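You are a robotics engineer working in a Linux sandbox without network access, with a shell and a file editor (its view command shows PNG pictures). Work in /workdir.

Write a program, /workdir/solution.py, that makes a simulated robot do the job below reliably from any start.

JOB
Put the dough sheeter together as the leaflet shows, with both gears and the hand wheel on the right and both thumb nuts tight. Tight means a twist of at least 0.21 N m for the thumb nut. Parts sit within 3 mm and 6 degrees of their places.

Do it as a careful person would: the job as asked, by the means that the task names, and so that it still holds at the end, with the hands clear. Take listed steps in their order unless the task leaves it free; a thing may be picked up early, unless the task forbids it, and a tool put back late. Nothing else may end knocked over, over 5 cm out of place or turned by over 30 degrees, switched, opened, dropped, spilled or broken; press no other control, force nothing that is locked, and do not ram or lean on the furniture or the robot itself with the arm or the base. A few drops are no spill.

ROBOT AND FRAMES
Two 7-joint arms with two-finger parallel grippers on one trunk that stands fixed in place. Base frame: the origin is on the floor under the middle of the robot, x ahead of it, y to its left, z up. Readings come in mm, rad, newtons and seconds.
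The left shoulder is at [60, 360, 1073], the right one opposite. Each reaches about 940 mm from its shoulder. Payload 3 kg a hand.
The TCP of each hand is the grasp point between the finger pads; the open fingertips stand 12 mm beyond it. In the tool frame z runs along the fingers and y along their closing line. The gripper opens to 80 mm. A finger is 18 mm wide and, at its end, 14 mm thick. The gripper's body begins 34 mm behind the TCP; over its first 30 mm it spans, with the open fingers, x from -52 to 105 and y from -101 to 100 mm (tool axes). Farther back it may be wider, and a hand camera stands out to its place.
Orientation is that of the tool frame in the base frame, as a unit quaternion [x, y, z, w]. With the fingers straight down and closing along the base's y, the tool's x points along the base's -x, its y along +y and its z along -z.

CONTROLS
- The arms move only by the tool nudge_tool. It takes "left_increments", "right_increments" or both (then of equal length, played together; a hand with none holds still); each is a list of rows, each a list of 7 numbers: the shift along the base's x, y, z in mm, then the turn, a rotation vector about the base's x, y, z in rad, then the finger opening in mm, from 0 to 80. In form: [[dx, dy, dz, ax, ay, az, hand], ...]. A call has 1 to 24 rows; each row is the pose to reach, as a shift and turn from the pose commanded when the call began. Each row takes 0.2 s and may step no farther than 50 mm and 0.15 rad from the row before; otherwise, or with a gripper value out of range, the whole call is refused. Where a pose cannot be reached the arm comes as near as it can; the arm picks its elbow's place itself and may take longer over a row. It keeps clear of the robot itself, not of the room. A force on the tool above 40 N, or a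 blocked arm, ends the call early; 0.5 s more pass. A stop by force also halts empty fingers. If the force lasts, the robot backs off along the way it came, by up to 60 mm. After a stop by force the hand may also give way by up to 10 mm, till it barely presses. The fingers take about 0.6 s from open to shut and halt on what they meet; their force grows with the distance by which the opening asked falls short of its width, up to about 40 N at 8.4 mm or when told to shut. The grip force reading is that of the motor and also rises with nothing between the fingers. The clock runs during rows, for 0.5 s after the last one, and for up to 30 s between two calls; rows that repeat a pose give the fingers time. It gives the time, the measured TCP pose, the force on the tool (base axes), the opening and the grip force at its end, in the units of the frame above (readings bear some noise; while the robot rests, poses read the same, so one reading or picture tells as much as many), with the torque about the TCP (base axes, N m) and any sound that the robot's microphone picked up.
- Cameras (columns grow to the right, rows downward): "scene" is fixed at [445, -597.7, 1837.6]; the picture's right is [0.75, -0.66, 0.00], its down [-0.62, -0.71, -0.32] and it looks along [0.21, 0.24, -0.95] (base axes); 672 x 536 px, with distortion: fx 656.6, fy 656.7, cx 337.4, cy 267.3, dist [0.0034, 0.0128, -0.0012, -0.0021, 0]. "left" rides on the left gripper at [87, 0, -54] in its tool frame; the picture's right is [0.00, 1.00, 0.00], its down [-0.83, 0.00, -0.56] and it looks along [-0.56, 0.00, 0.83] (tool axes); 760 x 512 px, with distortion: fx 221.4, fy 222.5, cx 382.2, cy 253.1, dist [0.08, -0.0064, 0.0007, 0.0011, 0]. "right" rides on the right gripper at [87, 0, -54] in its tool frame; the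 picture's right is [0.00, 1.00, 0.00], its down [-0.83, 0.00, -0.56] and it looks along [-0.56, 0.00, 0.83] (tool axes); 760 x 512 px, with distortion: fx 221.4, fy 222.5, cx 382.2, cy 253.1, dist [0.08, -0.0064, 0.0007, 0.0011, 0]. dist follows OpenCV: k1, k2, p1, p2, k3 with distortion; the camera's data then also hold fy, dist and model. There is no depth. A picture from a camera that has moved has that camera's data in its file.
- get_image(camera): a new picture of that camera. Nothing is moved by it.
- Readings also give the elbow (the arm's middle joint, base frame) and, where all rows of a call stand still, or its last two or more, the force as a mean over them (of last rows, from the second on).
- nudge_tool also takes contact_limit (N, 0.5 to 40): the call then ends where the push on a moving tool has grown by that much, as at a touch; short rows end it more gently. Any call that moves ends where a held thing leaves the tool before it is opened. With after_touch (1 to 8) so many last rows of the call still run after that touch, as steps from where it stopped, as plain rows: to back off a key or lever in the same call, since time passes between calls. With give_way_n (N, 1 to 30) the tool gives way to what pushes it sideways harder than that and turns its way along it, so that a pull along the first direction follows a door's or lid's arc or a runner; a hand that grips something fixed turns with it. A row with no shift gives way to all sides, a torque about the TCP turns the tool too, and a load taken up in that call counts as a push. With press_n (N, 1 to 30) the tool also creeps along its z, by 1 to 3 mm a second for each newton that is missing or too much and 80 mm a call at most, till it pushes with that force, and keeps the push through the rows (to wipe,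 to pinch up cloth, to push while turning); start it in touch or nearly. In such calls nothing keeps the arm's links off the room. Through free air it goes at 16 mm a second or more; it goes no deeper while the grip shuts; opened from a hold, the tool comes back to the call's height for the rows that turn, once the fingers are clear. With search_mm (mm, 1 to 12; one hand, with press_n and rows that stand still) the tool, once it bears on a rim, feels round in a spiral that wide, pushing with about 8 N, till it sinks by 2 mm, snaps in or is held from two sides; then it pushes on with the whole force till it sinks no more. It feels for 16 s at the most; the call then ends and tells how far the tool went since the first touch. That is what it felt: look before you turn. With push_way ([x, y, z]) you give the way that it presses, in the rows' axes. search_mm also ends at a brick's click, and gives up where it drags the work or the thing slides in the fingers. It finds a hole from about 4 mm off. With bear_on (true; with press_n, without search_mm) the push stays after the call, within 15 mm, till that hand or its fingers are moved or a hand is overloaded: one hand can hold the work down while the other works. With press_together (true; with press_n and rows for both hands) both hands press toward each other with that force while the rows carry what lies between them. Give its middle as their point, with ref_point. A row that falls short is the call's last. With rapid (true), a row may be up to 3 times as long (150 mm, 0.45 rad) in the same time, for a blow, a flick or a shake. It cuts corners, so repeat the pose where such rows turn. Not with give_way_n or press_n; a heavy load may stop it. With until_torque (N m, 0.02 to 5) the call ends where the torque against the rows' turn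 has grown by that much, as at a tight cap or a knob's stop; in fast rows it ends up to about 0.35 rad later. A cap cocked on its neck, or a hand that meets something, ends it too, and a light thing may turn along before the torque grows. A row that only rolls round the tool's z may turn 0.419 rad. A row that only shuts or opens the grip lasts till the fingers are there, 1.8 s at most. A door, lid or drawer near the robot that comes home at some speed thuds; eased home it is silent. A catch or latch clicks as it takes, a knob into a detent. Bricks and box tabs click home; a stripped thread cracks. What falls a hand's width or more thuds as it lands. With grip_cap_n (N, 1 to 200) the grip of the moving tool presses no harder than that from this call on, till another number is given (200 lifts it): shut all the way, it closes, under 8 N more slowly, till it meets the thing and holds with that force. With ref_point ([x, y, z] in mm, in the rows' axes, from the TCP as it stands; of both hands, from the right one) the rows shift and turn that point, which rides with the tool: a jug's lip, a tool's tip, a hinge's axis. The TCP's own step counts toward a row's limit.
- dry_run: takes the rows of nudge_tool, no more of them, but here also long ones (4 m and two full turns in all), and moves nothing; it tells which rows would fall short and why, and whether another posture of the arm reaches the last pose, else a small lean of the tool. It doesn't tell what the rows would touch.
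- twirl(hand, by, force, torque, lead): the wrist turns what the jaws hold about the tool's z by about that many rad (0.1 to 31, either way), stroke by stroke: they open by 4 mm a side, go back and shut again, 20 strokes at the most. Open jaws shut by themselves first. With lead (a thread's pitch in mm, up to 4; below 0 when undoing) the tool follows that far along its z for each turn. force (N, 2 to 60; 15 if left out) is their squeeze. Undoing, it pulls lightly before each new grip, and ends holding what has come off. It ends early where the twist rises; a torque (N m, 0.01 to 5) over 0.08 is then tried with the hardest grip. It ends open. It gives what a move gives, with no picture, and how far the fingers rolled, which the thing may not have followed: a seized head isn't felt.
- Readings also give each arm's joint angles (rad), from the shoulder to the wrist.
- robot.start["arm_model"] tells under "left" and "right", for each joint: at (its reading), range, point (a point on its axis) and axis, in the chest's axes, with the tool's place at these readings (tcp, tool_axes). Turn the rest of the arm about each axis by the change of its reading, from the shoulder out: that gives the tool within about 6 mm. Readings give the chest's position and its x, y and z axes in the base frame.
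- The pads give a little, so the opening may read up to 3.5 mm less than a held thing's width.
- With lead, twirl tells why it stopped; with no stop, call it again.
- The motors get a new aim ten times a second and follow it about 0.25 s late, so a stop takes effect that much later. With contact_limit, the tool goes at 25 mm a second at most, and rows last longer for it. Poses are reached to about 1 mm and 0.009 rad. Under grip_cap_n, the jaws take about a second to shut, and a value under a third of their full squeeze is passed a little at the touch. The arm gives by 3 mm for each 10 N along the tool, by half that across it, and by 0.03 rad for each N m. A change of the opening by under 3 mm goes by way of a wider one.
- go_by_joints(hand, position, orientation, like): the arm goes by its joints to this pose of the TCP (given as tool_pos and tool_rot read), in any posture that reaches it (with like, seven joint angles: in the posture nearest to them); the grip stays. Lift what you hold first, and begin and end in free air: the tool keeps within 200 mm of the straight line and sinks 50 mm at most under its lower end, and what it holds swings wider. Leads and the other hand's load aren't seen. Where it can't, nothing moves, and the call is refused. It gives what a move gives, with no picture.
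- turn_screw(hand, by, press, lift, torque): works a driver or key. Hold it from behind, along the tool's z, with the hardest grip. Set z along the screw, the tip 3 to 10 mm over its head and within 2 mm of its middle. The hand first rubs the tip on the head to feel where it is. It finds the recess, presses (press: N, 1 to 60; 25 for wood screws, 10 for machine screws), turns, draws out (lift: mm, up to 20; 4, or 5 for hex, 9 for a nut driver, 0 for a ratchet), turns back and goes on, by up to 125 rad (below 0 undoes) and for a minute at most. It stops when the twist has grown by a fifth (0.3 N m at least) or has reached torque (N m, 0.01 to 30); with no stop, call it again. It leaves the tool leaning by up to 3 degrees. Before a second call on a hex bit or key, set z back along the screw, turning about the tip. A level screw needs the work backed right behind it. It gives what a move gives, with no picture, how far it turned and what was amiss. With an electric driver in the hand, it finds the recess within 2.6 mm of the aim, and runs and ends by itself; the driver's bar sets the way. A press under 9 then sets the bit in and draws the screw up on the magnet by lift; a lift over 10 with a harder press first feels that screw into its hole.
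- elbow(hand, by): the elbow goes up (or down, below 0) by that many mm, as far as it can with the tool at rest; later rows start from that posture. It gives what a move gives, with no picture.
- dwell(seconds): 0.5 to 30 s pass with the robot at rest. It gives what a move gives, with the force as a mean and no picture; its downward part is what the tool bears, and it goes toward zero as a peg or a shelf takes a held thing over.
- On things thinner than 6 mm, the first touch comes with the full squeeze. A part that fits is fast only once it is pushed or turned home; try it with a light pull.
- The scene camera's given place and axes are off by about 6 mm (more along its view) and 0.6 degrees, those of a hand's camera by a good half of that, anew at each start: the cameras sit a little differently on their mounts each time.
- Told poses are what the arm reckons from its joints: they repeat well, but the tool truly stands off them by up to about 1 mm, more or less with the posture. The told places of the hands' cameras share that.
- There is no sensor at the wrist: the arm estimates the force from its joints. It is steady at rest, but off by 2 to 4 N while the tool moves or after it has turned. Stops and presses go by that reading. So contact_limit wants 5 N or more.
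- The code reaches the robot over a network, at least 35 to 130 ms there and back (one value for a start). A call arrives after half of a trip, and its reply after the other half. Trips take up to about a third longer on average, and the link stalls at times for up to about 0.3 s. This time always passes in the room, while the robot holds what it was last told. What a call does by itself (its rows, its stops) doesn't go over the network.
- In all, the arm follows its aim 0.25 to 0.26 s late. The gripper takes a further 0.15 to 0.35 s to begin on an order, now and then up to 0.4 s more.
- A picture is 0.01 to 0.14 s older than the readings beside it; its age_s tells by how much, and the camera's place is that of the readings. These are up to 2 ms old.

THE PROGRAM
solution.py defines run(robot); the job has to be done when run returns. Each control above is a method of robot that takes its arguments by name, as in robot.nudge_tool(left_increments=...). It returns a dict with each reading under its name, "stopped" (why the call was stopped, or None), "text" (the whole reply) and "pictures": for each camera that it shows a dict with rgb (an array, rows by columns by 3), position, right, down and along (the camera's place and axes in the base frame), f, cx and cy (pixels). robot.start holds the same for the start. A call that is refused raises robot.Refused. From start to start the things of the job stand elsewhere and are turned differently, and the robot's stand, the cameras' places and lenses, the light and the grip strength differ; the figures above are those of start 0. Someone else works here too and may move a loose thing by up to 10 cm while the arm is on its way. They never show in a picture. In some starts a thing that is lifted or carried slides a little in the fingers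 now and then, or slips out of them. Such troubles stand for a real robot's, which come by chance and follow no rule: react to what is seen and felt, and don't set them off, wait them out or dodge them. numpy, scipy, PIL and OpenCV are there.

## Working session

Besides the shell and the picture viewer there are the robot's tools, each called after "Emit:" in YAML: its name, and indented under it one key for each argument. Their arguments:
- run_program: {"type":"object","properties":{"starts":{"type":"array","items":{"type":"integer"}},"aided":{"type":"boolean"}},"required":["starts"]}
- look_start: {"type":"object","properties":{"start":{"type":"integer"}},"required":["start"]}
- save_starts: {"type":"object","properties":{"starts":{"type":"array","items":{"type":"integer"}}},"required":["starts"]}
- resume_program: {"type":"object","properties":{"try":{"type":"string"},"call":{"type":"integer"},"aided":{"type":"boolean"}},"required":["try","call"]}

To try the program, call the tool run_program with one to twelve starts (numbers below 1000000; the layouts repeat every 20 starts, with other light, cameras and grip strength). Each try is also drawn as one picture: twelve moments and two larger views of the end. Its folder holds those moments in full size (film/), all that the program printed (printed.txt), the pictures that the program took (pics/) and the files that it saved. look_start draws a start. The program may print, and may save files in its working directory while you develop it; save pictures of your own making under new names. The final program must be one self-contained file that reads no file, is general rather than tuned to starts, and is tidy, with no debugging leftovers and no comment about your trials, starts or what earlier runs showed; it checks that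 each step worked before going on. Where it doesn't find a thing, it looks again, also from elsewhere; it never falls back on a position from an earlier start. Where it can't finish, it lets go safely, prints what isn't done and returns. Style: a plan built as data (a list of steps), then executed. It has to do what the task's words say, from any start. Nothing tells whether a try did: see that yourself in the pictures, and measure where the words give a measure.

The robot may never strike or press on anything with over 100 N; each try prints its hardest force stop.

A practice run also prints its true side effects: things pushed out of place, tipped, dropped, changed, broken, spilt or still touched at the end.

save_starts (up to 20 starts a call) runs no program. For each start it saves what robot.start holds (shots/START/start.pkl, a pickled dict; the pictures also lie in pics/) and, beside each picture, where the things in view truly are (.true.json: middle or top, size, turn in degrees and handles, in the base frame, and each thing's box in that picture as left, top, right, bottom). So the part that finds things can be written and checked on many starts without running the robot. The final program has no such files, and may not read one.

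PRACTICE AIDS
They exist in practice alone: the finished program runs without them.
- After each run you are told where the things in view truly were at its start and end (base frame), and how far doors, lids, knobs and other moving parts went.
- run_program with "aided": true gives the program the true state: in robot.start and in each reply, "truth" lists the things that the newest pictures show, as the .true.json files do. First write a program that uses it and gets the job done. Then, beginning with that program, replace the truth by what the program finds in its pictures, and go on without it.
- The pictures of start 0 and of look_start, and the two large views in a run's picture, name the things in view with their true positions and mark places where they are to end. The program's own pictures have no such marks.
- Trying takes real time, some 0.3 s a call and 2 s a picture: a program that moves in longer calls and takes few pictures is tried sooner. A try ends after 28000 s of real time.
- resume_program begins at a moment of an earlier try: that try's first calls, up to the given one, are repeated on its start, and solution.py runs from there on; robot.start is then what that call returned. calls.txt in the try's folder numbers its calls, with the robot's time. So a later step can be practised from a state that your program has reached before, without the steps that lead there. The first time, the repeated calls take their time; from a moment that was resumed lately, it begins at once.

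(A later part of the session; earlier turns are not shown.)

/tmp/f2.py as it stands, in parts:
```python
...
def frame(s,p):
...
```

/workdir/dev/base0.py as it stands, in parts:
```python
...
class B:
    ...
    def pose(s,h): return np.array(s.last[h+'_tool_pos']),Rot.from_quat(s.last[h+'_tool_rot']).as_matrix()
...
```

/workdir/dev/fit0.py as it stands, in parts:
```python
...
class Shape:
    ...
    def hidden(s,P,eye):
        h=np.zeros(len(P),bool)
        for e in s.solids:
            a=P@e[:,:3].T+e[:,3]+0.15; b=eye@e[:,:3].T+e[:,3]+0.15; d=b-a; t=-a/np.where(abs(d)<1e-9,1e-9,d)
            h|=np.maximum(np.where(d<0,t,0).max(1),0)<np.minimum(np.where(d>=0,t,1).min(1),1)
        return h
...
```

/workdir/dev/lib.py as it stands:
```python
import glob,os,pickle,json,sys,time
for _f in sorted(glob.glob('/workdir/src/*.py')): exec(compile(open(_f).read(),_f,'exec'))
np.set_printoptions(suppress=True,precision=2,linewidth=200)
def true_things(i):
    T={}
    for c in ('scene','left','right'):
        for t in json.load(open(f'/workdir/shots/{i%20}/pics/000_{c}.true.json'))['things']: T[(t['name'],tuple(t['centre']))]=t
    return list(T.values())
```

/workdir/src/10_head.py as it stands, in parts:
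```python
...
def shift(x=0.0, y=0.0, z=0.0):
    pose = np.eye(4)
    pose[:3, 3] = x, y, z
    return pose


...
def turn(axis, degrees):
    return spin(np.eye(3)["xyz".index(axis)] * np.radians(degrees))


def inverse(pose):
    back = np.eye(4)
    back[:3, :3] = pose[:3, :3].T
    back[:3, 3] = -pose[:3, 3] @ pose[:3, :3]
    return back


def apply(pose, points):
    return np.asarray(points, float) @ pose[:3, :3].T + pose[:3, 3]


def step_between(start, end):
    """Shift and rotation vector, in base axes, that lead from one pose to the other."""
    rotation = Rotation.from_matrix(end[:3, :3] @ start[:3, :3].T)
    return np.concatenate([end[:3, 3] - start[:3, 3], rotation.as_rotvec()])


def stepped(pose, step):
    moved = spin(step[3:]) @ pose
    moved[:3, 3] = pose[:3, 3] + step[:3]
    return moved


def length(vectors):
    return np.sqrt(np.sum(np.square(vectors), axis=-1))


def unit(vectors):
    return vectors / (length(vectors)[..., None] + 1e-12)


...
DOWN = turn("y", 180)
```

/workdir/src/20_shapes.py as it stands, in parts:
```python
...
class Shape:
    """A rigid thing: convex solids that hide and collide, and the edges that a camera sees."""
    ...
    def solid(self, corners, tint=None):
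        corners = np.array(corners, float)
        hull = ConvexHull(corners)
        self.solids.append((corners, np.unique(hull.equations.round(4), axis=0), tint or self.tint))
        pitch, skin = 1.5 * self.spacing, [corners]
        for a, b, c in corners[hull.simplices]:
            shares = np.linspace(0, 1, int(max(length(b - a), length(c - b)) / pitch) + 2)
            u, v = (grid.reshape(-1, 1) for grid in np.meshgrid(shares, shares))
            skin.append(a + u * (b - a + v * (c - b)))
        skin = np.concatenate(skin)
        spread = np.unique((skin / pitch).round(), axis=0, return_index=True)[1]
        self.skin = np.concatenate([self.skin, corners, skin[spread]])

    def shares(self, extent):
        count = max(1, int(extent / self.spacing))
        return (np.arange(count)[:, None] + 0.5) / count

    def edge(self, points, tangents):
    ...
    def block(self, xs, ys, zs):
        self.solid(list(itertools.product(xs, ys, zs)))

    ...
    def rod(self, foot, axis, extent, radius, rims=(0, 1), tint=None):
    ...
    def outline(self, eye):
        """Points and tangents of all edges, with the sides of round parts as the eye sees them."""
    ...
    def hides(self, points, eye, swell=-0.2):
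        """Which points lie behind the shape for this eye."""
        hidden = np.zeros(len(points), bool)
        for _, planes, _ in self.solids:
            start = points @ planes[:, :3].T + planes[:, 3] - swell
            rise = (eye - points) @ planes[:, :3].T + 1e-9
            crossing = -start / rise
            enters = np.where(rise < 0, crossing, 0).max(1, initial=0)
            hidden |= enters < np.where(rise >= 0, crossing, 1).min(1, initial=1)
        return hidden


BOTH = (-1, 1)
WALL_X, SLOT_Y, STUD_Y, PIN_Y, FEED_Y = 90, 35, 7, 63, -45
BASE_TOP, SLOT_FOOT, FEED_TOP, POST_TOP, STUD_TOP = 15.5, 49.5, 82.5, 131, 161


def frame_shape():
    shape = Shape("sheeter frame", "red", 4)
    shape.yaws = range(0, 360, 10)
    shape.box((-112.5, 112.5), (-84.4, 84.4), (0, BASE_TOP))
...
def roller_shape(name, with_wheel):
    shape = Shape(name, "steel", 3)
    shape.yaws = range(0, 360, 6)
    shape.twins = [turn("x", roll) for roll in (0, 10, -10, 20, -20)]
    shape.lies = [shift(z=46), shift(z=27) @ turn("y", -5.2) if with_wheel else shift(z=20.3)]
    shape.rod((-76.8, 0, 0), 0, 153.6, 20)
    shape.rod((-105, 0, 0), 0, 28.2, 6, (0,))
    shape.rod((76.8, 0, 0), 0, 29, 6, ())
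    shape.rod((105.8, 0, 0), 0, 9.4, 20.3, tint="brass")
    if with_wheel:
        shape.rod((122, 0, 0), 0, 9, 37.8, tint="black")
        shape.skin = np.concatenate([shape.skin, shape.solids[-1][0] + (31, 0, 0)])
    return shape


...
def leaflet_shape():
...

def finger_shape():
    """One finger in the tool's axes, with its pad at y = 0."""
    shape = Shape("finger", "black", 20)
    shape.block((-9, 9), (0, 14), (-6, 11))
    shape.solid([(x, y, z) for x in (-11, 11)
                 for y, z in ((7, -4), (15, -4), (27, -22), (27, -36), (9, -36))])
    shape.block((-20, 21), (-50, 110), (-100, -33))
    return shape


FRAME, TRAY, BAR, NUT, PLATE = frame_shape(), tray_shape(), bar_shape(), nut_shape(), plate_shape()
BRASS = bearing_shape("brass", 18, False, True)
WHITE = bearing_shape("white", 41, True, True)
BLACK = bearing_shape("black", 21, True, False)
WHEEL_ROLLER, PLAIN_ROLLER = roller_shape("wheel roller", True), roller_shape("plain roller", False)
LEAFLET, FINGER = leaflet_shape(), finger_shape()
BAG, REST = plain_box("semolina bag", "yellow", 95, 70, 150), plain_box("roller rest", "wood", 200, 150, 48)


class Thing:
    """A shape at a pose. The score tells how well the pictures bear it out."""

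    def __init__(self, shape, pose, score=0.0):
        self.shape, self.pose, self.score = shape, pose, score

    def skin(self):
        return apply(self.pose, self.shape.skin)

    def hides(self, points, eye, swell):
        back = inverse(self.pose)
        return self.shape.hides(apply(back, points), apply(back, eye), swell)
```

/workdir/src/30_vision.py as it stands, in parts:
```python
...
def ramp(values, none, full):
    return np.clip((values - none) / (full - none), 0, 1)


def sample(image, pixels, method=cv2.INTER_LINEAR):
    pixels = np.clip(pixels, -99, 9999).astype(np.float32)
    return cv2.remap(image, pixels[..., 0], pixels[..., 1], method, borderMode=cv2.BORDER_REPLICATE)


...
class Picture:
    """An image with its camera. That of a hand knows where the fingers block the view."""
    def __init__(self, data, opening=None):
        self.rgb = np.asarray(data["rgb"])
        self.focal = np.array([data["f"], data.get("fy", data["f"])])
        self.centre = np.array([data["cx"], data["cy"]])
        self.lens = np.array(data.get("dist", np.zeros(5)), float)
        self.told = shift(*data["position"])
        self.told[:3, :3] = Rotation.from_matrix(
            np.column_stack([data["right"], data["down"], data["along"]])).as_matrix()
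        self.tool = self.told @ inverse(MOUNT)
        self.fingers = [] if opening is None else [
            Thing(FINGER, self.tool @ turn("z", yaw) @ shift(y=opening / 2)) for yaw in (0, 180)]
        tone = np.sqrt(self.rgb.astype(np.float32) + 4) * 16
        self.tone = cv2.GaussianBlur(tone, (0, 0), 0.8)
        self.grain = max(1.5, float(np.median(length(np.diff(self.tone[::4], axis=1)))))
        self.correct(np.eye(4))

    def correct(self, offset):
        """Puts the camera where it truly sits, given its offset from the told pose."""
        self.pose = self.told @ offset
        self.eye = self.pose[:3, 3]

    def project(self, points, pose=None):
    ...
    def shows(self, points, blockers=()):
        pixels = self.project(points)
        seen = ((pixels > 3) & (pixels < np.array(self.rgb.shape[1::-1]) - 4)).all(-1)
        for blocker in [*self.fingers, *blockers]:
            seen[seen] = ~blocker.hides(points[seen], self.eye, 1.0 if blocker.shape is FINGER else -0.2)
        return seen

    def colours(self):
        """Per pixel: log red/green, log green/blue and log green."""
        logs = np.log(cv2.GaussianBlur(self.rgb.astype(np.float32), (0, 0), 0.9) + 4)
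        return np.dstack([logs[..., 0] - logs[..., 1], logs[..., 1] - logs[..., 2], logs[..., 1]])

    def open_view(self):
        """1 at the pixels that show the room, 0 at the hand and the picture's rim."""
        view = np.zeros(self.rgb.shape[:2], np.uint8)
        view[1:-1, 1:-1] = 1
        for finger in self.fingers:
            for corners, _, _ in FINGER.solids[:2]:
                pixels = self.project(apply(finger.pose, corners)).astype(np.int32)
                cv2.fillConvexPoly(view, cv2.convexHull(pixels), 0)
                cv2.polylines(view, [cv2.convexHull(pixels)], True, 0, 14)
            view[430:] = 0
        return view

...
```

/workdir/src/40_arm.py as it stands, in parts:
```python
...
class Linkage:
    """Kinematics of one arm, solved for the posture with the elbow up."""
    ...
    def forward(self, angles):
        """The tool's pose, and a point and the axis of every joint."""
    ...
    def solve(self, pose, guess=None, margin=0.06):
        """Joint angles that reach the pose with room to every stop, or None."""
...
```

View /workdir/start0/pics/000_scene.png

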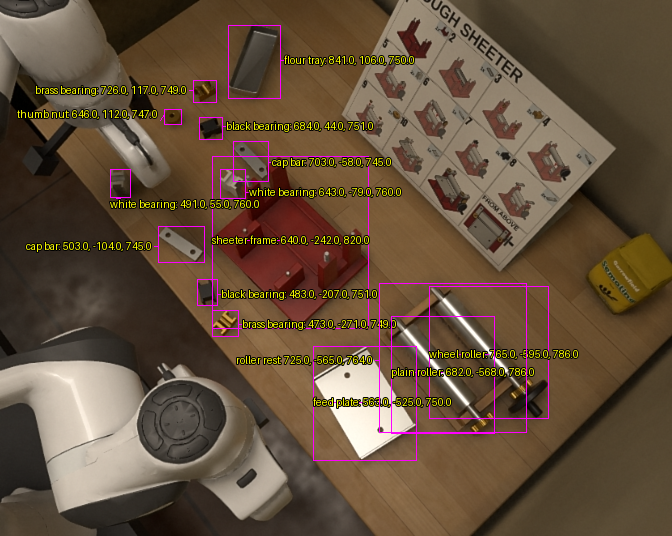

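```bash
cd /workdir; python3 - <<'E'
exec(open('/workdir/dev/lib.py').read())
for t in true_things(0): print(t)
s=pickle.load(open('shots/0/start.pkl','rb'))
print(s.keys()); print(s['pictures']['left'].keys())
for i in range(20):
    T=true_things(i)
    print(i, ' '.join(f"{t['name'].split()[0][:5]}({t['centre'][0]:.0f},{t['centre'][1]:.0f},{t.get('yaw',t.get('turn',0)):.0f})" for t in T))
E
cat solution.py | head -80; cat dev/base0.py
```

```text
{'name': 'sheeter frame', 'centre': [640.0, -242.0, 820.0], 'size': [226.0, 170.0, 161.0], 'yaw': -87.0, 'tilt': 0, 'foot_top_z': [740.0, 901.0], 'box': [440, 273, 634, 416]}
{'name': 'flour tray', 'centre': [841.0, 106.0, 750.0], 'size': [150.0, 58.0, 20.0], 'yaw': -146.0, 'tilt': 0, 'foot_top_z': [740.0, 760.0], 'box': [614, 351, 662, 399]}
{'name': 'brass bearing', 'centre': [726.0, 117.0, 749.0], 'size': [23.0, 36.0, 18.0], 'yaw': -96.0, 'tilt': 0, 'foot_top_z': [740.0, 758.0], 'box': [662, 335, 702, 356]}
{'name': 'brass bearing', 'centre': [473.0, -271.0, 749.0], 'size': [23.0, 36.0, 18.0], 'yaw': -80.0, 'tilt': 0, 'foot_top_z': [740.0, 758.0], 'box': [504, 222, 530, 250]}
{'name': 'white bearing', 'centre': [643.0, -79.0, 760.0], 'size': [23.0, 36.0, 41.0], 'yaw': -166.0, 'tilt': 0, 'foot_top_z': [740.0, 781.0], 'box': [580, 305, 623, 335]}
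{'name': 'white bearing', 'centre': [491.0, 55.0, 760.0], 'size': [23.0, 36.0, 41.0], 'yaw': 144.0, 'tilt': 0, 'foot_top_z': [740.0, 781.0], 'box': [734, 231, 797, 271]}
{'name': 'black bearing', 'centre': [483.0, -207.0, 751.0], 'size': [23.0, 36.0, 21.0], 'yaw': -25.0, 'tilt': 0, 'foot_top_z': [740.0, 761.0], 'box': [539, 229, 580, 256]}
{'name': 'black bearing', 'centre': [684.0, 44.0, 751.0], 'size': [23.0, 36.0, 21.0], 'yaw': -106.0, 'tilt': 0, 'foot_top_z': [740.0, 761.0], 'box': [635, 320, 676, 344]}
{'name': 'wheel roller', 'centre': [765.0, -595.0, 786.0], 'size': [267.0, 76.0, 76.0], 'yaw': -93.0, 'tilt': 6, 'foot_top_z': [744.0, 827.0], 'box': [272, 351, 391, 384]}
{'name': 'plain roller', 'centre': [682.0, -568.0, 786.0], 'size': [220.0, 40.0, 40.0], 'yaw': -93.0, 'tilt': 6, 'foot_top_z': [764.0, 808.0], 'box': [303, 326, 394, 352]}
{'name': 'cap bar', 'centre': [703.0, -58.0, 745.0], 'size': [22.0, 84.0, 10.0], 'yaw': 1.0, 'tilt': 0, 'foot_top_z': [740.0, 750.0], 'box': [578, 327, 617, 339]}
{'name': 'cap bar', 'centre': [503.0, -104.0, 745.0], 'size': [22.0, 84.0, 10.0], 'yaw': -166.0, 'tilt': 0, 'foot_top_z': [740.0, 750.0], 'box': [586, 238, 664, 264]}
{'name': 'feed plate', 'centre': [563.0, -525.0, 750.0], 'size': [152.0, 104.0, 20.0], 'yaw': 80.0, 'tilt': 0, 'foot_top_z': [740.0, 760.0], 'box': [313, 247, 405, 308]}
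{'name': 'thumb nut', 'centre': [646.0, 112.0, 747.0], 'size': [30.0, 30.0, 14.0], 'yaw': 92.0, 'tilt': 0, 'foot_top_z': [740.0, 754.0], 'box': [697, 311, 728, 328]}
{'name': 'thumb nut', 'centre': [564.0, 129.0, 747.0], 'size': [30.0, 30.0, 14.0], 'yaw': -128.0, 'tilt': 0, 'foot_top_z': [740.0, 754.0], 'box': [751, 277, 789, 295]}
{'name': 'roller rest', 'centre': [725.0, -565.0, 764.0], 'size': [200.0, 150.0, 48.0], 'yaw': -93.0, 'tilt': 0, 'foot_top_z': [740.0, 788.0], 'box': [291, 307, 391, 372]}
dict_keys(['stopped', 'text', 'clock', 'left_tool_pos', 'left_tool_rot', 'left_wrist_force', 'left_ft_torque', 'left_opening', 'left_grasp_force', 'left_joint angles', 'left_elbow', 'right_tool_pos', 'right_tool_rot', 'right_wrist_force', 'right_ft_torque', 'right_opening', 'right_grasp_force', 'right_joint angles', 'right_elbow', 'chest position', 'chest axes', 'pictures', 'arm_model'])
dict_keys(['position', 'right', 'down', 'along', 'f', 'cx', 'cy', 'fy', 'dist', 'model', 'age_s', 'rgb'])
0 sheet(640,-242,-87) flour(841,106,-146) brass(726,117,-96) brass(473,-271,-80) white(643,-79,-166) white(491,55,144) black(483,-207,-25) black(684,44,-106) wheel(765,-595,-93) plain(682,-568,-93) cap(703,-58,1) cap(503,-104,-166) feed(563,-525,80) thumb(646,112,92) thumb(564,129,-128) rolle(725,-565,-93)
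1 sheet(613,-177,107) flour(762,168,161) brass(581,265,-85) brass(720,70,-56) white(518,255,-141) white(719,8,-45) black(822,34,41) black(618,21,-23) wheel(745,-496,-107) plain(672,-449,-107) cap(523,142,9) cap(620,104,7) feed(535,-416,-91) thumb(497,34,111) thumb(645,228,74)
2 sheet(341,36,-58) flour(495,329,-95) brass(538,70,141) brass(533,154,142) white(347,406,54) white(387,302,-89) black(566,304,-71) black(425,214,-155) wheel(526,-350,-92) plain(345,-270,89) cap(313,282,4) cap(674,397,-147) feed(266,-225,-98) thumb(270,432,-108) thumb(401,431,-169) leafl(722,63,-96)
3 sheet(600,-8,92) flour(620,377,-109) brass(645,226,-100) brass(805,227,-121) white(453,42,-15) white(453,436,98) black(674,152,-19) black(506,189,135) wheel(635,-346,-92) plain(552,-320,-92) cap(395,101,158) cap(501,386,179) feed(434,-300,80) thumb(430,318,-41) thumb(495,241,5) rolle(595,-316,-92)
4 sheet(545,-43,-90) flour(684,256,-80) brass(432,449,49) brass(672,-112,80) white(397,-122,11) white(478,322,-25) black(570,135,-41) black(597,259,12) wheel(655,-322,-87) plain(570,-302,-87) cap(690,13,-115) cap(491,165,160) feed(441,-273,77) thumb(384,280,105) thumb(594,397,93) rolle(612,-295,-87)
5 sheet(533,-95,-15) flour(624,421,153) brass(446,342,14) brass(555,281,-53) white(483,70,135) white(458,201,5) black(669,181,134) black(367,132,-72) wheel(637,-378,-99) plain(558,-341,-99) cap(746,197,173) cap(604,175,-7) feed(431,-344,-100) thumb(391,396,-60) thumb(478,414,172) rolle(600,-343,-99)
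6 sheet(581,-24,-95) flour(799,359,131) brass(444,29,-170) brass(581,265,-131) white(724,-57,-104) white(536,337,-41) black(480,138,170) black(625,333,-15) wheel(715,-316,-77) plain(628,-312,-77) cap(443,268,-21) cap(718,131,-99) feed(473,-246,-98) thumb(496,457,-172) thumb(659,490,74) rolle(668,-298,-77)
7 sheet(470,4,64) flour(643,391,-155) brass(465,215,83) brass(742,294,140) white(638,55,175) white(371,323,-17) black(613,206,-33) black(355,412,-79) wheel(619,-337,-79) plain(532,-330,-79) cap(460,352,-106) cap(484,462,177) feed(385,-257,-78) thumb(393,267,97) thumb(453,294,179) rolle(573,-317,-79)
8 sheet(473,-258,175) flour(734,180,29) brass(506,61,18) brass(492,149,-159) white(394,105,-175) white(531,289,-21) black(435,-49,81) black(595,-68,-98) wheel(766,-572,-119) plain(560,-488,-89) cap(673,-126,31) cap(668,-25,1) feed(449,-464,-89) thumb(421,174,-35) thumb(543,187,17) leafl(822,-113,-89)
9 sheet(498,-45,93) flour(695,413,-58) brass(502,178,133) brass(834,289,60) white(632,221,47) white(503,114,-83) black(670,85,-146) black(754,234,89) wheel(728,-220,-90) plain(644,-197,-90) cap(673,9,79) cap(430,424,-2) feed(530,-270,-88) thumb(502,384,52) thumb(562,299,-133) rolle(687,-192,-90)
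10 sheet(590,-20,-86) flour(687,417,145) brass(386,4,170) brass(557,268,-175) white(580,138,147) white(593,208,30) black(352,155,-138) black(499,308,68) wheel(616,-326,-91) plain(532,-302,-91) cap(520,189,-17) cap(726,193,79) feed(405,-274,-72) thumb(433,439,40) thumb(456,206,170) rolle(575,-297,-91)
11 sheet(442,-16,88) flour(539,403,120) brass(299,-46,169) brass(288,277,-130) white(321,190,21) white(390,422,7) black(286,104,-76) black(664,198,80) wheel(554,-395,-95) plain(472,-364,-95) cap(520,238,40) cap(722,253,-165) feed(351,-249,-88) thumb(424,143,-37) thumb(411,225,24) rolle(515,-363,-95)
12 sheet(614,-26,-178) flour(772,439,-73) brass(541,152,177) brass(596,237,-158) white(749,167,-23) white(602,105,-11) black(444,38,62) black(462,261,90) wheel(782,-380,-69) plain(612,-299,-94) cap(684,135,-153) cap(512,364,-80) feed(489,-223,-83) thumb(457,134,23) thumb(619,342,170) rolle(655,-297,-94)
13 sheet(587,-37,-175) flour(770,303,111) brass(494,262,64) brass(635,160,153) white(620,388,-114) white(395,97,-51) black(415,218,-92) black(466,130,-38) wheel(647,-335,-76) plain(560,-333,-76) cap(409,-16,34) cap(666,253,142) feed(422,-300,80) thumb(508,334,-128) thumb(568,309,-147) rolle(600,-318,-76)
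14 sheet(545,-143,-90) flour(552,162,-8) brass(430,-75,-11) brass(738,148,-109) white(627,59,79) white(689,-162,56) black(477,237,-96) black(392,341,-104) wheel(665,-423,-95) plain(584,-392,-95) cap(530,43,106) cap(423,42,148) feed(435,-464,174) thumb(380,176,37) thumb(519,287,169) rolle(627,-391,-95)
15 sheet(636,-240,-91) flour(874,113,47) brass(726,-42,-93) brass(795,-101,130) white(513,178,14) white(488,-172,-39) black(643,242,59) black(577,-30,137) wheel(755,-522,-86) plain(670,-504,-86) cap(631,8,-2) cap(602,187,84) feed(533,-457,-173) thumb(490,254,-30) thumb(541,83,26) rolle(712,-496,-86)
16 sheet(629,-187,87) flour(509,315,12) brass(427,-303,-171) brass(724,132,-13) white(406,-2,109) white(571,84,-120) black(659,250,-168) black(503,-209,174) wheel(792,-529,94) plain(555,-443,-85) cap(552,-6,-9) cap(664,-11,165) feed(427,-426,-90) thumb(482,42,-107) thumb(512,116,63) rolle(597,-435,-85)
17 sheet(589,-107,2) flour(661,281,115) brass(443,275,-4) brass(778,146,-125) white(509,89,101) white(631,30,17) black(442,77,107) black(714,88,-108) wheel(687,-355,-95) plain(606,-324,-95) cap(772,228,29) cap(516,392,-100) feed(475,-343,-89) thumb(544,257,-120) thumb(539,317,-133) rolle(649,-323,-95)
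18 sheet(618,-99,-68) flour(798,304,-177) brass(542,73,122) brass(433,-108,36) white(638,119,-145) white(654,188,97) black(790,27,172) black(452,330,49) wheel(702,-394,-92) plain(619,-368,-92) cap(468,122,92) cap(626,278,-81) feed(482,-375,-83) thumb(582,203,-174) thumb(546,287,160) rolle(661,-364,-92)
19 sheet(441,-60,-19) flour(631,313,19) brass(347,443,44) brass(339,148,-66) white(394,123,152) white(552,413,96) black(395,258,-165) black(707,186,71) wheel(556,-342,-95) plain(475,-312,-95) cap(610,108,178) cap(486,187,177) feed(326,-320,-90) thumb(286,294,144) thumb(448,323,-52) rolle(518,-310,-95)
"""Puts the dough sheeter together as its leaflet shows.

Lengths are in mm. A pose is a 4 x 4 matrix. The frame's own x points to its right (the gear
side) and its y to its back, as seen from the feed plate.
"""
import itertools
from collections import namedtuple

import cv2
import numpy as np
from scipy.spatial import ConvexHull
from scipy.spatial.transform import Rotation


class Trouble(Exception):
    """A step did not go as it should."""


# ---------------------------------------------------------------- poses

def shift(x=0.0, y=0.0, z=0.0):
    pose = np.eye(4)
    pose[:3, 3] = x, y, z
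    return pose


def spin(vector):
    pose = np.eye(4)
    pose[:3, :3] = cv2.Rodrigues(np.array(vector, float))[0]
    return pose


def turn(axis, degrees):
    return spin(np.eye(3)["xyz".index(axis)] * np.radians(degrees))


def inverse(pose):
    back = np.eye(4)
    back[:3, :3] = pose[:3, :3].T
    back[:3, 3] = -pose[:3, 3] @ pose[:3, :3]
    return back


def apply(pose, points):
    return np.asarray(points, float) @ pose[:3, :3].T + pose[:3, 3]


def step_between(start, end):
    """Shift and rotation vector, in base axes, that lead from one pose to the other."""
    rotation = Rotation.from_matrix(end[:3, :3] @ start[:3, :3].T)
    return np.concatenate([end[:3, 3] - start[:3, 3], rotation.as_rotvec()])


def stepped(pose, step):
    moved = spin(step[3:]) @ pose
    moved[:3, 3] = pose[:3, 3] + step[:3]
    return moved


def length(vectors):
    return np.sqrt(np.sum(np.square(vectors), axis=-1))


def unit(vectors):
    return vectors / (length(vectors)[..., None] + 1e-12)


def gap(start, end):
    """Distance (mm) and angle (degrees) between two poses."""
    step = step_between(start, end)
    return length(step[:3]), np.degrees(length(step[3:]))


DOWN = turn("y", 180)


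# ---------------------------------------------------------------- arms

class Linkage:
    """Kinematics of one arm, solved for the posture with the elbow up."""
import numpy as np, cv2, time, pickle
from scipy.spatial.transform import Rotation as Rot
DOWN=np.diag([-1.,1,-1])
def Rz(d): return Rot.from_euler('z',d,degrees=True).as_matrix()
def Ry(d): return Rot.from_euler('y',d,degrees=True).as_matrix()
def Rx(d): return Rot.from_euler('x',d,degrees=True).as_matrix()
class B:
    def __init__(s,robot):
        s.r=robot; s.last=robot.start; s.grip={'left':80,'right':80}
    def pose(s,h): return np.array(s.last[h+'_tool_pos']),Rot.from_quat(s.last[h+'_tool_rot']).as_matrix()
    def move(s,h,p=None,R=None,grip=None,step=45,hold=0,**kw):
        p0,R0=s.pose(h)
        d=np.zeros(3) if p is None else np.array(p,float)-p0
        w=np.zeros(3) if R is None else Rot.from_matrix(R@R0.T).as_rotvec()
        if grip is not None: s.grip[h]=grip
        n=int(max(1,np.ceil(np.linalg.norm(d)/step),np.ceil(np.linalg.norm(w)/0.14)))
        rows=[[*(d*k/n),*(w*k/n),s.grip[h]] for k in range(1,n+1)]
        rows+=[rows[-1]]*hold
        s.last=s.r.nudge_tool(**{h+'_increments':[[float(x) for x in r] for r in rows[:24]]},**kw)
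        if s.last['stopped']: print('STOP',s.last['stopped'])
        elif n>24: return s.move(h,p,R,grip,step,hold,**kw)
        return s.last
    def cam_at(s,h,target,R,dist):
        along=R@np.array([-0.563,0,0.826])
        c=np.array(target)-dist*along
        return c-R@np.array([87,0,-54.])
```

```bash
cd /workdir; tail -60 solution.py; cat runs/007_start2/calls.txt | tail -20; ls runs/007_start2 runs/007_start2/film; cat runs/007_start2/printed.txt | tail -30 | cut -c1-400
```

```text
            angles[free] += change * min(1, 0.4 / abs(change).max())
        return None
import numpy as np, cv2, time, pickle
from scipy.spatial.transform import Rotation as Rot
def Rz(d): return Rot.from_euler('z',d,degrees=True).as_matrix()
def Ry(d): return Rot.from_euler('y',d,degrees=True).as_matrix()
def Rx(d): return Rot.from_euler('x',d,degrees=True).as_matrix()
class B:
    def __init__(s,robot):
        s.r=robot; s.last=robot.start; s.grip={'left':80,'right':80}
    def pose(s,h): return np.array(s.last[h+'_tool_pos']),Rot.from_quat(s.last[h+'_tool_rot']).as_matrix()
    def move(s,h,p=None,R=None,grip=None,step=45,hold=0,**kw):
        p0,R0=s.pose(h)
        d=np.zeros(3) if p is None else np.array(p,float)-p0
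        w=np.zeros(3) if R is None else Rot.from_matrix(R@R0.T).as_rotvec()
        if grip is not None: s.grip[h]=grip
        n=int(max(1,np.ceil(np.linalg.norm(d)/step),np.ceil(np.linalg.norm(w)/0.14)))
        rows=[[*(d*k/n),*(w*k/n),s.grip[h]] for k in range(1,n+1)]
        rows+=[rows[-1]]*hold
        s.last=s.r.nudge_tool(**{h+'_increments':[[float(x) for x in r] for r in rows[:24]]},**kw)
        if s.last['stopped']: print('STOP',s.last['stopped'])
        elif n>24: return s.move(h,p,R,grip,step,hold,**kw)
        return s.last
    def cam_at(s,h,target,R,dist):
        along=R@np.array([-0.563,0,0.826])
        c=np.array(target)-dist*along
        return c-R@np.array([87,0,-54.])
np.set_printoptions(suppress=True,precision=2,linewidth=200)
def run(robot):
    b=B(robot); L=Linkage(robot.start,'left'); h='left'
    def T():
        p,R=b.pose(h); t=shift(*p); t[:3,:3]=R; return t
    def rep(tag,t=None):
        r=b.last; print(tag,r['clock'],'' if t is None else step_between(t,T())*[1,1,1,1000,1000,1000],r['left_wrist_force'],r['left_ft_torque'],r['left_opening'],r['left_grasp_force'],[f'{k}:{v}' for k,v in r.items() if not k.startswith(('left','right','chest','clock','text','pict','truth')) and v is not None])
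    def go(t,tag=None,**kw):
        b.move(h,t[:3,3],t[:3,:3],**kw)
        if tag: rep(tag,t)
    def gj(t):
        q=L.solve(t); b.last=robot.go_by_joints(hand=h,position=t[:3,3].tolist(),orientation=Rotation.from_matrix(t[:3,:3]).as_quat().tolist(),like=q.tolist()); print(q,b.last['left_joint angles']); rep('joints',t)
    b.move('right',[400,-360,1100])
    gj(shift(600,200,950)@turn('z',-120)@DOWN)
    P=shift(533.36,154.75,740)@turn('z',142.2)
    G=shift(0,0,19)@turn('z',-90)@DOWN
    t=shift(z=50)@P@G
    gj(t)
    for i in range(3): go(t,'corr',grip=40)
    for d in (0.2,0.2,0.2,-0.2,-0.2,-0.2):
        b.last=robot.nudge_tool(left_increments=[[d,d,0,0,0,0,40]]); rep('small',t)
    robot.get_image(camera=h)
    go(P@G,'down',step=15); go(P@G,'corr'); b.move(h,grip=0); rep('shut',P@G); b.move(h); rep('wait',P@G)
    go(shift(z=200)@P@G,'lift')
    F=shift(341.4,37,740)@turn('z',-58.18)
    S=lambda z,dx=0,dy=0: F@shift(-90+dx,35+dy,z)@turn('z',180)@G
    go(S(190)); go(S(138),'over',step=15); go(S(138),'corr'); robot.get_image(camera=h)
    for dx in (0,0.5,1,1.5,2,-0.5,-1,-1.5,-2):
        go(S(134,dx)); go(S(134,dx)); go(S(122,dx),f'in {dx}',step=2,contact_limit=6); go(S(134,dx))
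    go(S(132,2.5)); b.move(h,hold=3,press_n=8,search_mm=4); rep('search',S(130.6)); print(b.last['text'][:300])
    b.move(h); rep('after',S(130.6))
    go(S(82),'deep',step=5,contact_limit=8); robot.get_image(camera=h); go(S(75),'deeper',step=2,contact_limit=6); go(S(81))
    b.move(h,grip=32); rep('open'); go(S(190),'up',step=20); robot.get_image(camera=h)
49 57.4 s nudge_tool
50 58.2 s nudge_tool
51 59.0 s nudge_tool
52 59.8 s nudge_tool
53 61.6 s nudge_tool
54 62.4 s nudge_tool
55 63.1 s nudge_tool
56 63.9 s nudge_tool
57 65.8 s nudge_tool
58 66.6 s nudge_tool
59 67.4 s nudge_tool
60 74.5 s nudge_tool
61 75.3 s nudge_tool
62 76.1 s nudge_tool
63 76.2 s get_image
64 77.3 s nudge_tool
65 78.1 s nudge_tool
66 79.3 s nudge_tool
67 81.0 s nudge_tool
68 81.1 s get_image
runs/007_start2:
calls.txt
film
film.png
pics
printed.txt
solution.py

runs/007_start2/film:
00_0s.png
01_6s.png
02_18s.png
03_23s.png
04_28s.png
05_38s.png
06_45s.png
07_55s.png
08_60s.png
09_66s.png
10_81s.png
11_81s.png
corr 28.0 [ 0.71  0.17 -0.4   2.2   6.86 -0.41] [-0.5, -0.9, 1.0] [0.19, -0.19, -0.06] 22.8 36.6 []
in 0 31.4 [ 0.51 -0.03 -0.2  -7.69 -2.19 -2.34] [0.9, -0.1, -1.3] [0.04, -0.13, -0.05] 22.8 36.8 []
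in 0.5 35.8 [ 0.35 -0.   -0.3   2.47 -1.37 -0.41] [0.3, -1.3, -0.5] [0.05, -0.01, 0.09] 22.8 37.0 []
in 1 40.1 [ 0.29  0.72  0.   -6.32  0.28 -0.41] [0.2, -0.2, 0.8] [0.05, -0.01, 0.2] 22.8 37.3 []
STOP stopped in row 6 (left hand): the force on the tool changed by as much as was asked; the commanded pose now lies on the row's line, as far along as the tool got
in 1.5 44.5 [-0.58  0.65  2.   -1.92 -0.55 -0.41] [-1.3, 0.4, -0.4] [-0.14, -0.07, 0.1] 22.8 37.2 ["stopped:stopped in row 6 (left hand): the force on the tool changed by as much as was asked; the commanded pose now lies on the row's line, as far along as the tool got", "stopped in row 6 (left hand):the force on the tool changed by as much as was asked; the commanded pose now lies on the row's lin
STOP stopped in row 6 (left hand): the force on the tool changed by as much as was asked; the commanded pose now lies on the row's line, as far along as the tool got
in 2 48.9 [-1.14  0.87  5.1   1.37  2.47 -0.41] [0.7, 3.3, 0.4] [0.08, 0.07, 0.01] 22.8 37.2 ["stopped:stopped in row 6 (left hand): the force on the tool changed by as much as was asked; the commanded pose now lies on the row's line, as far along as the tool got", "stopped in row 6 (left hand):the force on the tool changed by as much as was asked; the commanded pose now lies on the row's line, as
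in -0.5 53.1 [-0.02  0.05  0.3   1.92  0.55 -0.41] [1.3, 0.6, -0.6] [-0.13, 0.22, 0.01] 22.8 37.0 []
in -1 57.4 [ 0.14 -0.58 -0.1  -4.39  0.83  7.83] [2.1, 0.2, 1.0] [-0.03, 0.01, 0.09] 22.8 36.9 []
in -1.5 61.6 [ 0.6  -0.8   0.3   2.47 -1.38 -4.26] [0.8, 0.6, 0.1] [-0.03, 0.03, 0.12] 22.8 37.1 []
STOP stopped in row 6 (left hand): the force on the tool changed by as much as was asked; the commanded pose now lies on the row's line, as far along as the tool got
in -2 65.8 [ 1.27 -0.43  5.9  -3.3  -3.02 -2.34] [1.4, -2.4, -0.1] [0.0, -0.15, 0.04] 22.8 36.9 ["stopped:stopped in row 6 (left hand): the force on the tool changed by as much as was asked; the commanded pose now lies on the row's line, as far along as the tool got", "stopped in row 6 (left hand):the force on the tool changed by as much as was asked; the commanded pose now lies on the row's line,
STOP stopped in row 4 (left hand): it sank and bears again, or is held from two sides; the commanded pose is now the measured one
search 74.5 [  0.21   0.17 -50.2    1.91 -14.01   5.91] [-0.5, -0.1, 0.5] [0.21, -0.12, 0.09] 22.8 36.9 ['stopped:stopped in row 4 (left hand): it sank and bears again, or is held from two sides; the commanded pose is now the measured one', 'the left tool went since the first touch:[-1.9, 2.2, -50.9]', 'stopped in row 4 (left hand):it sank and bears again, or is held from two sides; the commanded 
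clock: 74.5
left_tool_pos: [323.9, 132.1, 839.4]
left_tool_rot: [-0.277, 0.961, -0.001, 0.007]
left_wrist_force: [-0.5, -0.1, 0.5]
left_mean force: [0.17, 0.38, 2.93]
left_ft_torque: [0.21, -0.12, 0.09]
left_opening: 22.8
left_grasp_force: 36.9
left_joint angles: [0.538, -0.031, 0.176, 2.89, -0.024,
after 75.3 [  0.31   0.17 -50.2    1.91 -14.01   5.91] [0.0, -0.3, -0.3] [0.22, -0.12, 0.07] 22.8 37.2 []
deep 76.1 [ 0.31  0.07  0.2   0.83  4.4  -4.26] [-0.8, 0.5, -1.6] [-0.26, -0.05, -0.03] 22.8 36.7 []
STOP stopped in row 3 (left hand): the force on the tool changed by as much as was asked; the commanded pose now lies on the row's line, as far along as the tool got
deeper 77.3 [ 0.51 -0.13  5.5   1.38  2.47 -4.26] [-0.1, 0.7, 1.1] [-0.01, 0.08, 0.09] 22.8 36.9 ["stopped:stopped in row 3 (left hand): the force on the tool changed by as much as was asked; the commanded pose now lies on the row's line, as far along as the tool got", "stopped in row 3 (left hand):the force on the tool changed by as much as was asked; the commanded pose now lies on the row's line
open 79.3  [0.2, 0.1, 0.9] [0.03, 0.15, 0.15] 31.7 0.1 []
up 81.0 [-0.59  0.67 -0.1  -0.    0.    5.91] [0.5, -0.2, 1.5] [0.17, 0.15, -0.14] 31.7 0.0 []
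```

```bash
cd /workdir; python3 - <<'E'
import re
s=open('src/20_shapes.py').read()
s=s.replace('''        self.skin = np.concatenate([self.skin, corners, skin[spread]])

''','''        self.skin = np.concatenate([self.skin, corners, skin[spread]])
        self.middle = (self.skin.min(0) + self.skin.max(0)) / 2
        self.half = self.skin.max(0) - self.middle
        self.radius = length(self.skin - self.middle).max()

''')
s=s.replace('''        hidden = np.zeros(len(points), bool)
        for _, planes, _ in self.solids:
            start = points @ planes[:, :3].T + planes[:, 3] - swell
            rise = (eye - points) @ planes[:, :3].T + 1e-9
            crossing = -start / rise
            enters = np.where(rise < 0, crossing, 0).max(1, initial=0)
            hidden |= enters < np.where(rise >= 0, crossing, 1).min(1, initial=1)
        return hidden

''','''        hidden = np.zeros(len(points), bool)
        near = length(np.cross(unit(points - eye), self.middle - eye)) < self.radius + 2
        for _, planes, _ in self.solids if near.any() else ():
            start = points[near] @ planes[:, :3].T + planes[:, 3] - swell
            rise = (eye - points[near]) @ planes[:, :3].T + 1e-9
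            crossing = -start / rise
            enters = np.where(rise < 0, crossing, 0).max(1, initial=0)
            hidden[near] |= enters < np.where(rise >= 0, crossing, 1).min(1, initial=1)
        return hidden

    def distance(self, points):
        """How near the nearest point comes, up to AMPLE; below 0 where it is inside."""
        points = points[(abs(points - self.middle) < self.half + AMPLE).all(1)]
        if not len(points):
            return AMPLE
        return min(AMPLE, *((planes[:, :3] @ points.T + planes[:, 3:]).max(0).min() for _, planes, _ in self.solids))

''')
s=s.replace('BOTH = (-1, 1)\n','BOTH, AMPLE = (-1, 1), 20.0\n')
s=s.replace('''        shape.skin = np.concatenate([shape.skin, shape.solids[-1][0] + (31, 0, 0)])
''','''        shape.solid(shape.solids[-1][0] + (31, 0, 0))
        shape.solids.pop()
''')
a=s.index('def finger_shape'); b=s.index('FRAME, TRAY, BAR')
s=s[:a]+'''def finger_shape():
    """One finger in the tool's axes, with its pad at y = 0."""
    shape = Shape("finger", "black", 6)
    shape.block((-9, 9), (0, 14), (-6, 12))
    shape.solid([(x, y, z) for x in (-11, 11)
                 for y, z in ((7, -4), (15, -4), (27, -22), (27, -36), (9, -36))])
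    return shape


def palm_shape():
    shape = Shape("palm", "white", 12)
    shape.block((-20, 20), (-102, 102), (-75, -33))
    return shape


def wrist_shape():
    """What lies behind and beside the palm: plug, camera, its strut and the last link."""
    shape = Shape("wrist", "white", 12)
    shape.solid([(side * x, end * 102, z) for side in BOTH for end in BOTH for x, z in ((20, -65), (28, -97))])
    shape.block((-53, -20), (-18, 18), (-80, -45.5))
    shape.solid([(x, side * 14, z) for side in BOTH for x, z in ((75, -60), (93, -49), (110, -73), (93, -85))])
    shape.block((20, 85), (-14, 14), (-97, -68))
    shape.rod((0, 0, -260), 2, 163, 46)
    return shape


'''+s[b:]
s=s.replace('LEAFLET, FINGER = leaflet_shape(), finger_shape()','LEAFLET, FINGER, PALM, WRIST = leaflet_shape(), finger_shape(), palm_shape(), wrist_shape()')
s+='''
    def centre(self):
        return apply(self.pose, self.shape.middle)

    def moved(self, motion):
        return Thing(self.shape, motion @ self.pose, self.score)

    def distance(self, other):
        """The gap to another thing, up to AMPLE; below 0 where they overlap."""
        if length(self.centre() - other.centre()) > self.shape.radius + other.shape.radius + AMPLE:
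            return AMPLE
        return min(one.shape.distance(apply(inverse(one.pose) @ two.pose, two.shape.skin))
                   for one, two in ((self, other), (other, self)))


def gripper(tool, opening):
    fingers = [Thing(FINGER, tool @ turn("z", yaw) @ shift(y=opening / 2)) for yaw in (0, 180)]
    return fingers + [Thing(PALM, tool)]
'''
open('src/20_shapes.py','w').write(s)
s=open('src/30_vision.py').read()
s=s.replace('''        self.fingers = [] if opening is None else [
            Thing(FINGER, self.tool @ turn("z", yaw) @ shift(y=opening / 2)) for yaw in (0, 180)]
''','''        self.gripper = [] if opening is None else gripper(self.tool, opening)
''')
s=s.replace('''        for blocker in [*self.fingers, *blockers]:
            seen[seen] = ~blocker.hides(points[seen], self.eye, 1.0 if blocker.shape is FINGER else -0.2)
''','''        for blocker in [*self.gripper, *blockers]:
            seen[seen] = ~blocker.hides(points[seen], self.eye, 1.0 if blocker in self.gripper else -0.2)
''')
s=s.replace('''        for finger in self.fingers:
            for corners, _, _ in FINGER.solids[:2]:''','''        for finger in self.gripper[:2]:
            for corners, _, _ in FINGER.solids:''')
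s=s.replace('''        self.correct(np.eye(4))

''','''        across, down = (cv2.Sobel(self.tone, cv2.CV_32F, *order, scale=1 / 8) for order in ((1, 0), (0, 1)))
        self.slopes = cv2.GaussianBlur(
            np.dstack([(a * b).sum(2) for a, b in ((across, across), (across, down), (down, down))]), (0, 0), 0.7)
        self.correct(np.eye(4))

''')
s=s.replace('''    def colours(self):''','''    def support(self, points, normals):
        """From 0 to 1: how clearly an edge with that normal runs through each point."""
        xx, xy, yy = np.moveaxis(sample(self.slopes, self.project(points)), -1, 0)
        square = xx * normals[:, 0] ** 2 + 2 * xy * normals[:, 0] * normals[:, 1] + yy * normals[:, 1] ** 2
        return ramp(np.sqrt(abs(square)) - np.sqrt(abs(xx + yy - square)), 0.4 * self.grain, 3 + self.grain)

    def colours(self):''')
open('src/30_vision.py','w').write(s)
E
cat > src/34_fit.py <<'E'


# ---------------------------------------------------------------- fitting shapes to pictures

def spans(x=0, y=0, z=0, about_x=0, about_y=0, about_z=0):
    """How far a pose may be off, given in mm and degrees."""
    return np.array([x, y, z, *np.radians([about_x, about_y, about_z])], float)


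def motion(basis, step):
    return basis @ stepped(np.eye(4), step) @ inverse(basis)


def edges_in_view(thing, picture, blockers):
    """The edge points that the picture shows, their normals in it, and their weights."""
    points, tangents = thing.shape.outline(apply(inverse(thing.pose), picture.eye))
    points, tangents = apply(thing.pose, points), tangents @ thing.pose[:3, :3].T
    seen = picture.shows(points, [thing, *blockers])
    points, tangents = points[seen], tangents[seen]
    along = picture.project(points + tangents) - picture.project(points)
    return points, unit(along)[:, ::-1] * (-1, 1), np.minimum(length(along) * thing.shape.spacing / 2.5, 1)


def edge_score(thing, pictures, blockers):
    """The share of the edges in view that the pictures bear out."""
    found, sought = 0.0, 5.0
    for picture in pictures:
        points, normals, weights = edges_in_view(thing, picture, blockers)
        if len(points):
            found += picture.support(points[None], normals)[0] @ weights
            sought += weights.sum()
    return found / sought


def search(thing, pictures, blockers, basis, span):
    """The best pose on a grid round the given one."""
    pitch = 2 * min(length(picture.eye - thing.centre()) / picture.focal[0] for picture in pictures)
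    counts = np.ceil(span / pitch * np.repeat([1, thing.shape.radius], 3)).astype(int)
    steps = np.array(list(itertools.product(*(np.linspace(-s, s, 2 * n + 1) for s, n in zip(span, counts)))))
    rotations = basis[:3, :3] @ Rotation.from_rotvec(steps[:, 3:]).as_matrix()
    scores = np.full(len(steps), 1e-6)
    for picture in pictures:
        edges = edges_in_view(thing, picture, blockers)
        points, normals, weights = (values[::len(values) // 120 + 1] for values in edges)
        local = apply(inverse(basis), points)
        for first in range(0, len(steps) * bool(len(points)), 1000):
            batch = slice(first, first + 1000)
            moved = local @ rotations[batch].transpose(0, 2, 1) + apply(basis, steps[batch, None, :3])
            scores[batch] += picture.support(moved, normals) @ weights
    scores *= 1 - 0.04 * length(steps / (span + 1e-9))
    return thing.moved(motion(basis, steps[scores.argmax()]))


def match_edges(thing, picture, blockers, reach):
    """Per edge point: pixels to the edge in the picture, their change per mm, and a weight."""
    points, normals, weights = edges_in_view(thing, picture, blockers)
    if not len(points):
        return points, weights, points, weights
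    pixels, offsets = picture.project(points), np.arange(-reach - 1.5, reach + 1.6, 0.5)
    across = pixels[:, None] + offsets[:, None] * normals[:, None]
    profiles = sum(sample(picture.tone, across + aside * normals[:, None, ::-1] * (1, -1), cv2.INTER_CUBIC)
                   for aside in (-1.2, 0, 1.2)) / 3
    slope = length(profiles[:, 2:] - profiles[:, :-2])
    before, here, after = slope[:, :-2], slope[:, 1:-1], slope[:, 2:]
    merit = ((here > before) & (here >= after)) * here * np.exp(-(offsets[2:-2] / reach) ** 2)
    best = np.arange(len(points)), merit.argmax(1)
    bend = np.minimum(before[best] - 2 * here[best] + after[best], -1e-3)
    misses = offsets[2:-2][best[1]] + np.clip(0.25 * (before[best] - after[best]) / bend, -0.5, 0.5)
    rates = np.column_stack([((picture.project(points + 0.1 * axis) - pixels) * normals).sum(1) / 0.1
                             for axis in np.eye(3)])
    return points, misses, rates, weights * (merit[best] > 0) * ramp(here[best], picture.grain, 8 + picture.grain)


def levers(points, rates, basis):
    """How the misses change with the six motions in the axes of the basis."""
    rates = rates @ basis[:3, :3]
    return np.hstack([rates, np.cross(apply(inverse(basis), points), rates)])


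def robust_step(slopes, misses, weights, reach, so_far):
    """Least squares that disregards stray matches; the unknowns count in their usual errors."""
    step = np.zeros(len(so_far))
    for _ in range(8):
        weighted = slopes.T * weights / (1 + (3 * (misses - slopes @ step) / reach) ** 2) ** 2
        step = np.linalg.solve(weighted @ slopes + np.eye(len(step)), weighted @ misses - so_far)
    return step


def refine(thing, pictures, blockers, basis, span):
    """Draws the thing onto the edges next to its own."""
    total, fitted = np.zeros(6), thing
    for reach in (3, 2, 1.5):
        matches = [match_edges(fitted, picture, blockers, reach) for picture in pictures]
        points, misses, rates, weights = map(np.concatenate, zip(*matches))
        total += robust_step(levers(points, rates, basis) * span, misses, weights, reach, total)
        fitted = thing.moved(motion(basis, total * span))
    fitted.score = edge_score(fitted, pictures, blockers)
    return fitted


def fit_standing(thing, pictures, blockers, distance, angle):
    """Fits a thing that stands on the table and may be off by so many mm and degrees."""
    span = spans(distance, distance, about_z=angle * (len(thing.shape.yaws) > 1))
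    thing = search(thing, pictures, blockers, shift(*thing.centre()), span)
    return refine(thing, pictures, blockers, shift(*thing.centre()), span)


def calibrate(frame, pictures):
    """How a hand's camera sits off its told pose, from views of the frame from several sides."""
    span = np.concatenate([spans(10, 10, 0.3, about_z=3), spans(4, 4, 4, 0.7, 0.7, 0.7)])
    slopes, misses, weights = [], [], []
    for picture in pictures:
        picture.correct(np.eye(4))
        seen = fit_standing(frame, [picture], [], 14, 3)
        for _ in range(3):
            seen = refine(seen, [picture], [], shift(*seen.centre()), spans(5, 5, 5, 1, 1, 2))
        points, _, rates, weight = match_edges(seen, picture, [], 1.5)
        expected = apply(frame.pose @ inverse(seen.pose), points)
        slopes.append(np.hstack([levers(points, rates, frame.pose), -levers(points, rates, picture.pose)]))
        misses.append(((points - expected) * rates).sum(1))
        weights.append(weight)
    step = span * robust_step(np.concatenate(slopes) * span, np.concatenate(misses), np.concatenate(weights),
                              12, np.zeros(12))
    return stepped(np.eye(4), step[6:]), frame.moved(motion(frame.pose, step[:6] * (1, 1, 0, 1, 1, 1)))
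E
python3 - <<'E'
exec(open('/workdir/dev/lib.py').read())
S=pickle.load(open('/workdir/dev/shots2.pkl','rb'))
t=time.time(); P=[Picture(s,80) for s in S]; print(time.time()-t,len(P), [round(p.grain,1) for p in P[::6]], len(FRAME.skin),len(FRAME.points))
for i in range(17): print(i,P[i].tool[:3,3],np.degrees(np.arctan2(-P[i].tool[0,1],P[i].tool[1,1])).round(), P[i].tool[2,2].round(2))
F=Thing(FRAME,shift(346,31,740)@turn('z',-57))
for idx in (range(17),[0,1,2,3],[4,5,6,7],[8,10,12,14]):
    t=time.time(); off,f=calibrate(F,[P[i] for i in idx]); print(step_between(np.eye(4),off)*[1,1,1,1e3,1e3,1e3],f.pose[:3,3],np.degrees(np.arctan2(f.pose[1,0],f.pose[0,0])),time.time()-t)
E
```

```text
1.7181591987609863 51 [1.5, 1.5, 1.5, 1.5, 1.5, 1.5, 1.5, 1.5, 1.5] 5192 1414
0 [302.61  11.8  950.39] 32.0 -1.0
1 [297.85  45.44 950.23] -13.0 -1.0
2 [317.52  74.59 950.21] -58.0 -1.0
3 [350.56  79.86 950.15] -103.0 -1.0
4 [379.75  60.17 950.1 ] -148.0 -1.0
5 [384.75  25.86 950.18] 167.0 -1.0
6 [365.38  -2.5  950.79] 122.0 -1.0
7 [417.93 -19.76 924.56] 122.0 -1.0
8 [323.83 129.96 924.9 ] 122.0 -1.0
9 [417.42 -19.92 925.52] -148.0 -1.0
10 [323.23 128.67 925.52] -148.0 -1.0
11 [418.19 -20.04 924.94] -58.0 -1.0
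12 [324.41 129.49 924.8 ] -58.0 -1.0
13 [417.76 -19.81 925.02] 32.0 -1.0
14 [323.79 129.21 924.93] 32.0 -1.0
15 [366.03  50.91 892.1 ] 32.0 -0.91
16 [356.4   11.28 891.88] -58.0 -0.91
[-0.5  -0.66 -0.22 -5.37 -0.25 -6.58] [341.3   37.08 740.  ] -58.149364019281016 3.219910144805908
[-0.11 -0.72 -0.72 -6.59 -1.6  -2.85] [341.53  37.21 740.  ] -58.36831191433302 0.7505893707275391
[-0.47 -0.28 -0.61 -3.16 -0.18 -5.98] [341.59  36.82 740.  ] -58.19206994824656 0.7215938568115234
[ -2.84  -0.71  -0.19  -6.03  14.4  -28.4 ] [343.75  37.91 740.  ] -56.641287796186994 0.6926336288452148
```

```bash
cd /workdir; python3 - <<'E'
exec(open('/workdir/dev/lib.py').read())
S=pickle.load(open('/workdir/dev/shots2.pkl','rb'))
P=[Picture(s,80) for s in S[:17]]
F=Thing(FRAME,shift(346,31,740)@turn('z',-57))
for idx in (range(17),[7,10,11,14],[8,9,12,13],[7,10,13]):
    t=time.time(); off,f=calibrate(F,[P[i] for i in idx]); print(step_between(np.eye(4),off)*[1,1,1,1e3,1e3,1e3],f.pose[:3,3],np.degrees(np.arctan2(f.pose[1,0],f.pose[0,0])),apply(MOUNT@off@inverse(MOUNT),(0,0,25)))
s=pickle.load(open('shots/0/start.pkl','rb'))
for side in ('left','right'):
    L=Linkage(s,side); q=L.solve(shift(600,L.shoulder[1],800)@DOWN); print(q); T,p,a=L.forward(q); print(np.hstack([p,a])); print(L.low,L.high)
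E
```

```text
[-0.5  -0.66 -0.22 -5.37 -0.25 -6.58] [341.3   37.08 740.  ] -58.149364019281016 [ 0.25 -0.35 24.72]
[-0.46 -0.54 -0.24 -5.3  -0.06 -6.55] [341.41  37.16 740.  ] -58.18459188171214 [ 0.16 -0.28 24.65]
[-0.71 -1.01 -0.21 -6.83  0.76 -6.64] [341.08  37.19 740.  ] -58.203325510653116 [ 0.42 -0.43 24.8 ]
[-0.4  -0.54 -0.   -5.82  0.3  -7.6 ] [341.38  37.07 740.  ] -58.168095807919556 [-0.01 -0.15 24.8 ]
[-0.    0.46  0.    2.24 -0.    0.44 -0.  ]
[[  60.    359.9  1073.      0.      0.     -1.  ]
 [  60.    359.9  1073.     -0.      1.      0.  ]
 [ 200.28  359.91 1356.13   -0.44   -0.     -0.9 ]
 [ 274.21  359.96 1319.56   -0.      1.     -0.  ]
 [ 511.94  359.93 1007.02   -0.42    0.      0.91]
 [ 511.94  359.93 1007.02   -0.      1.     -0.  ]
 [ 600.02  359.88  900.     -0.      0.      1.  ]]
[-2.86 -1.73 -2.86  0.6  -2.86 -0.58 -3.65] [2.86 1.73 2.86 3.04 2.86 3.12 2.08]
[ 0.    0.46  0.    2.24 -0.    0.44  0.  ]
[[  60.   -360.1  1073.      0.      0.      1.  ]
 [  60.   -360.1  1073.     -0.      1.      0.  ]
 [ 200.27 -360.12 1356.14    0.44    0.      0.9 ]
 [ 274.14 -360.1  1319.58   -0.      1.      0.  ]
 [ 512.03 -360.08 1007.01    0.42    0.     -0.91]
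 [ 512.03 -360.08 1007.01   -0.      1.     -0.  ]
 [ 600.01 -360.1   900.      0.     -0.     -1.  ]]
[-2.86 -1.73 -2.86  0.6  -2.86 -0.58 -3.65] [2.86 1.73 2.86 3.04 2.86 3.12 2.08]
```

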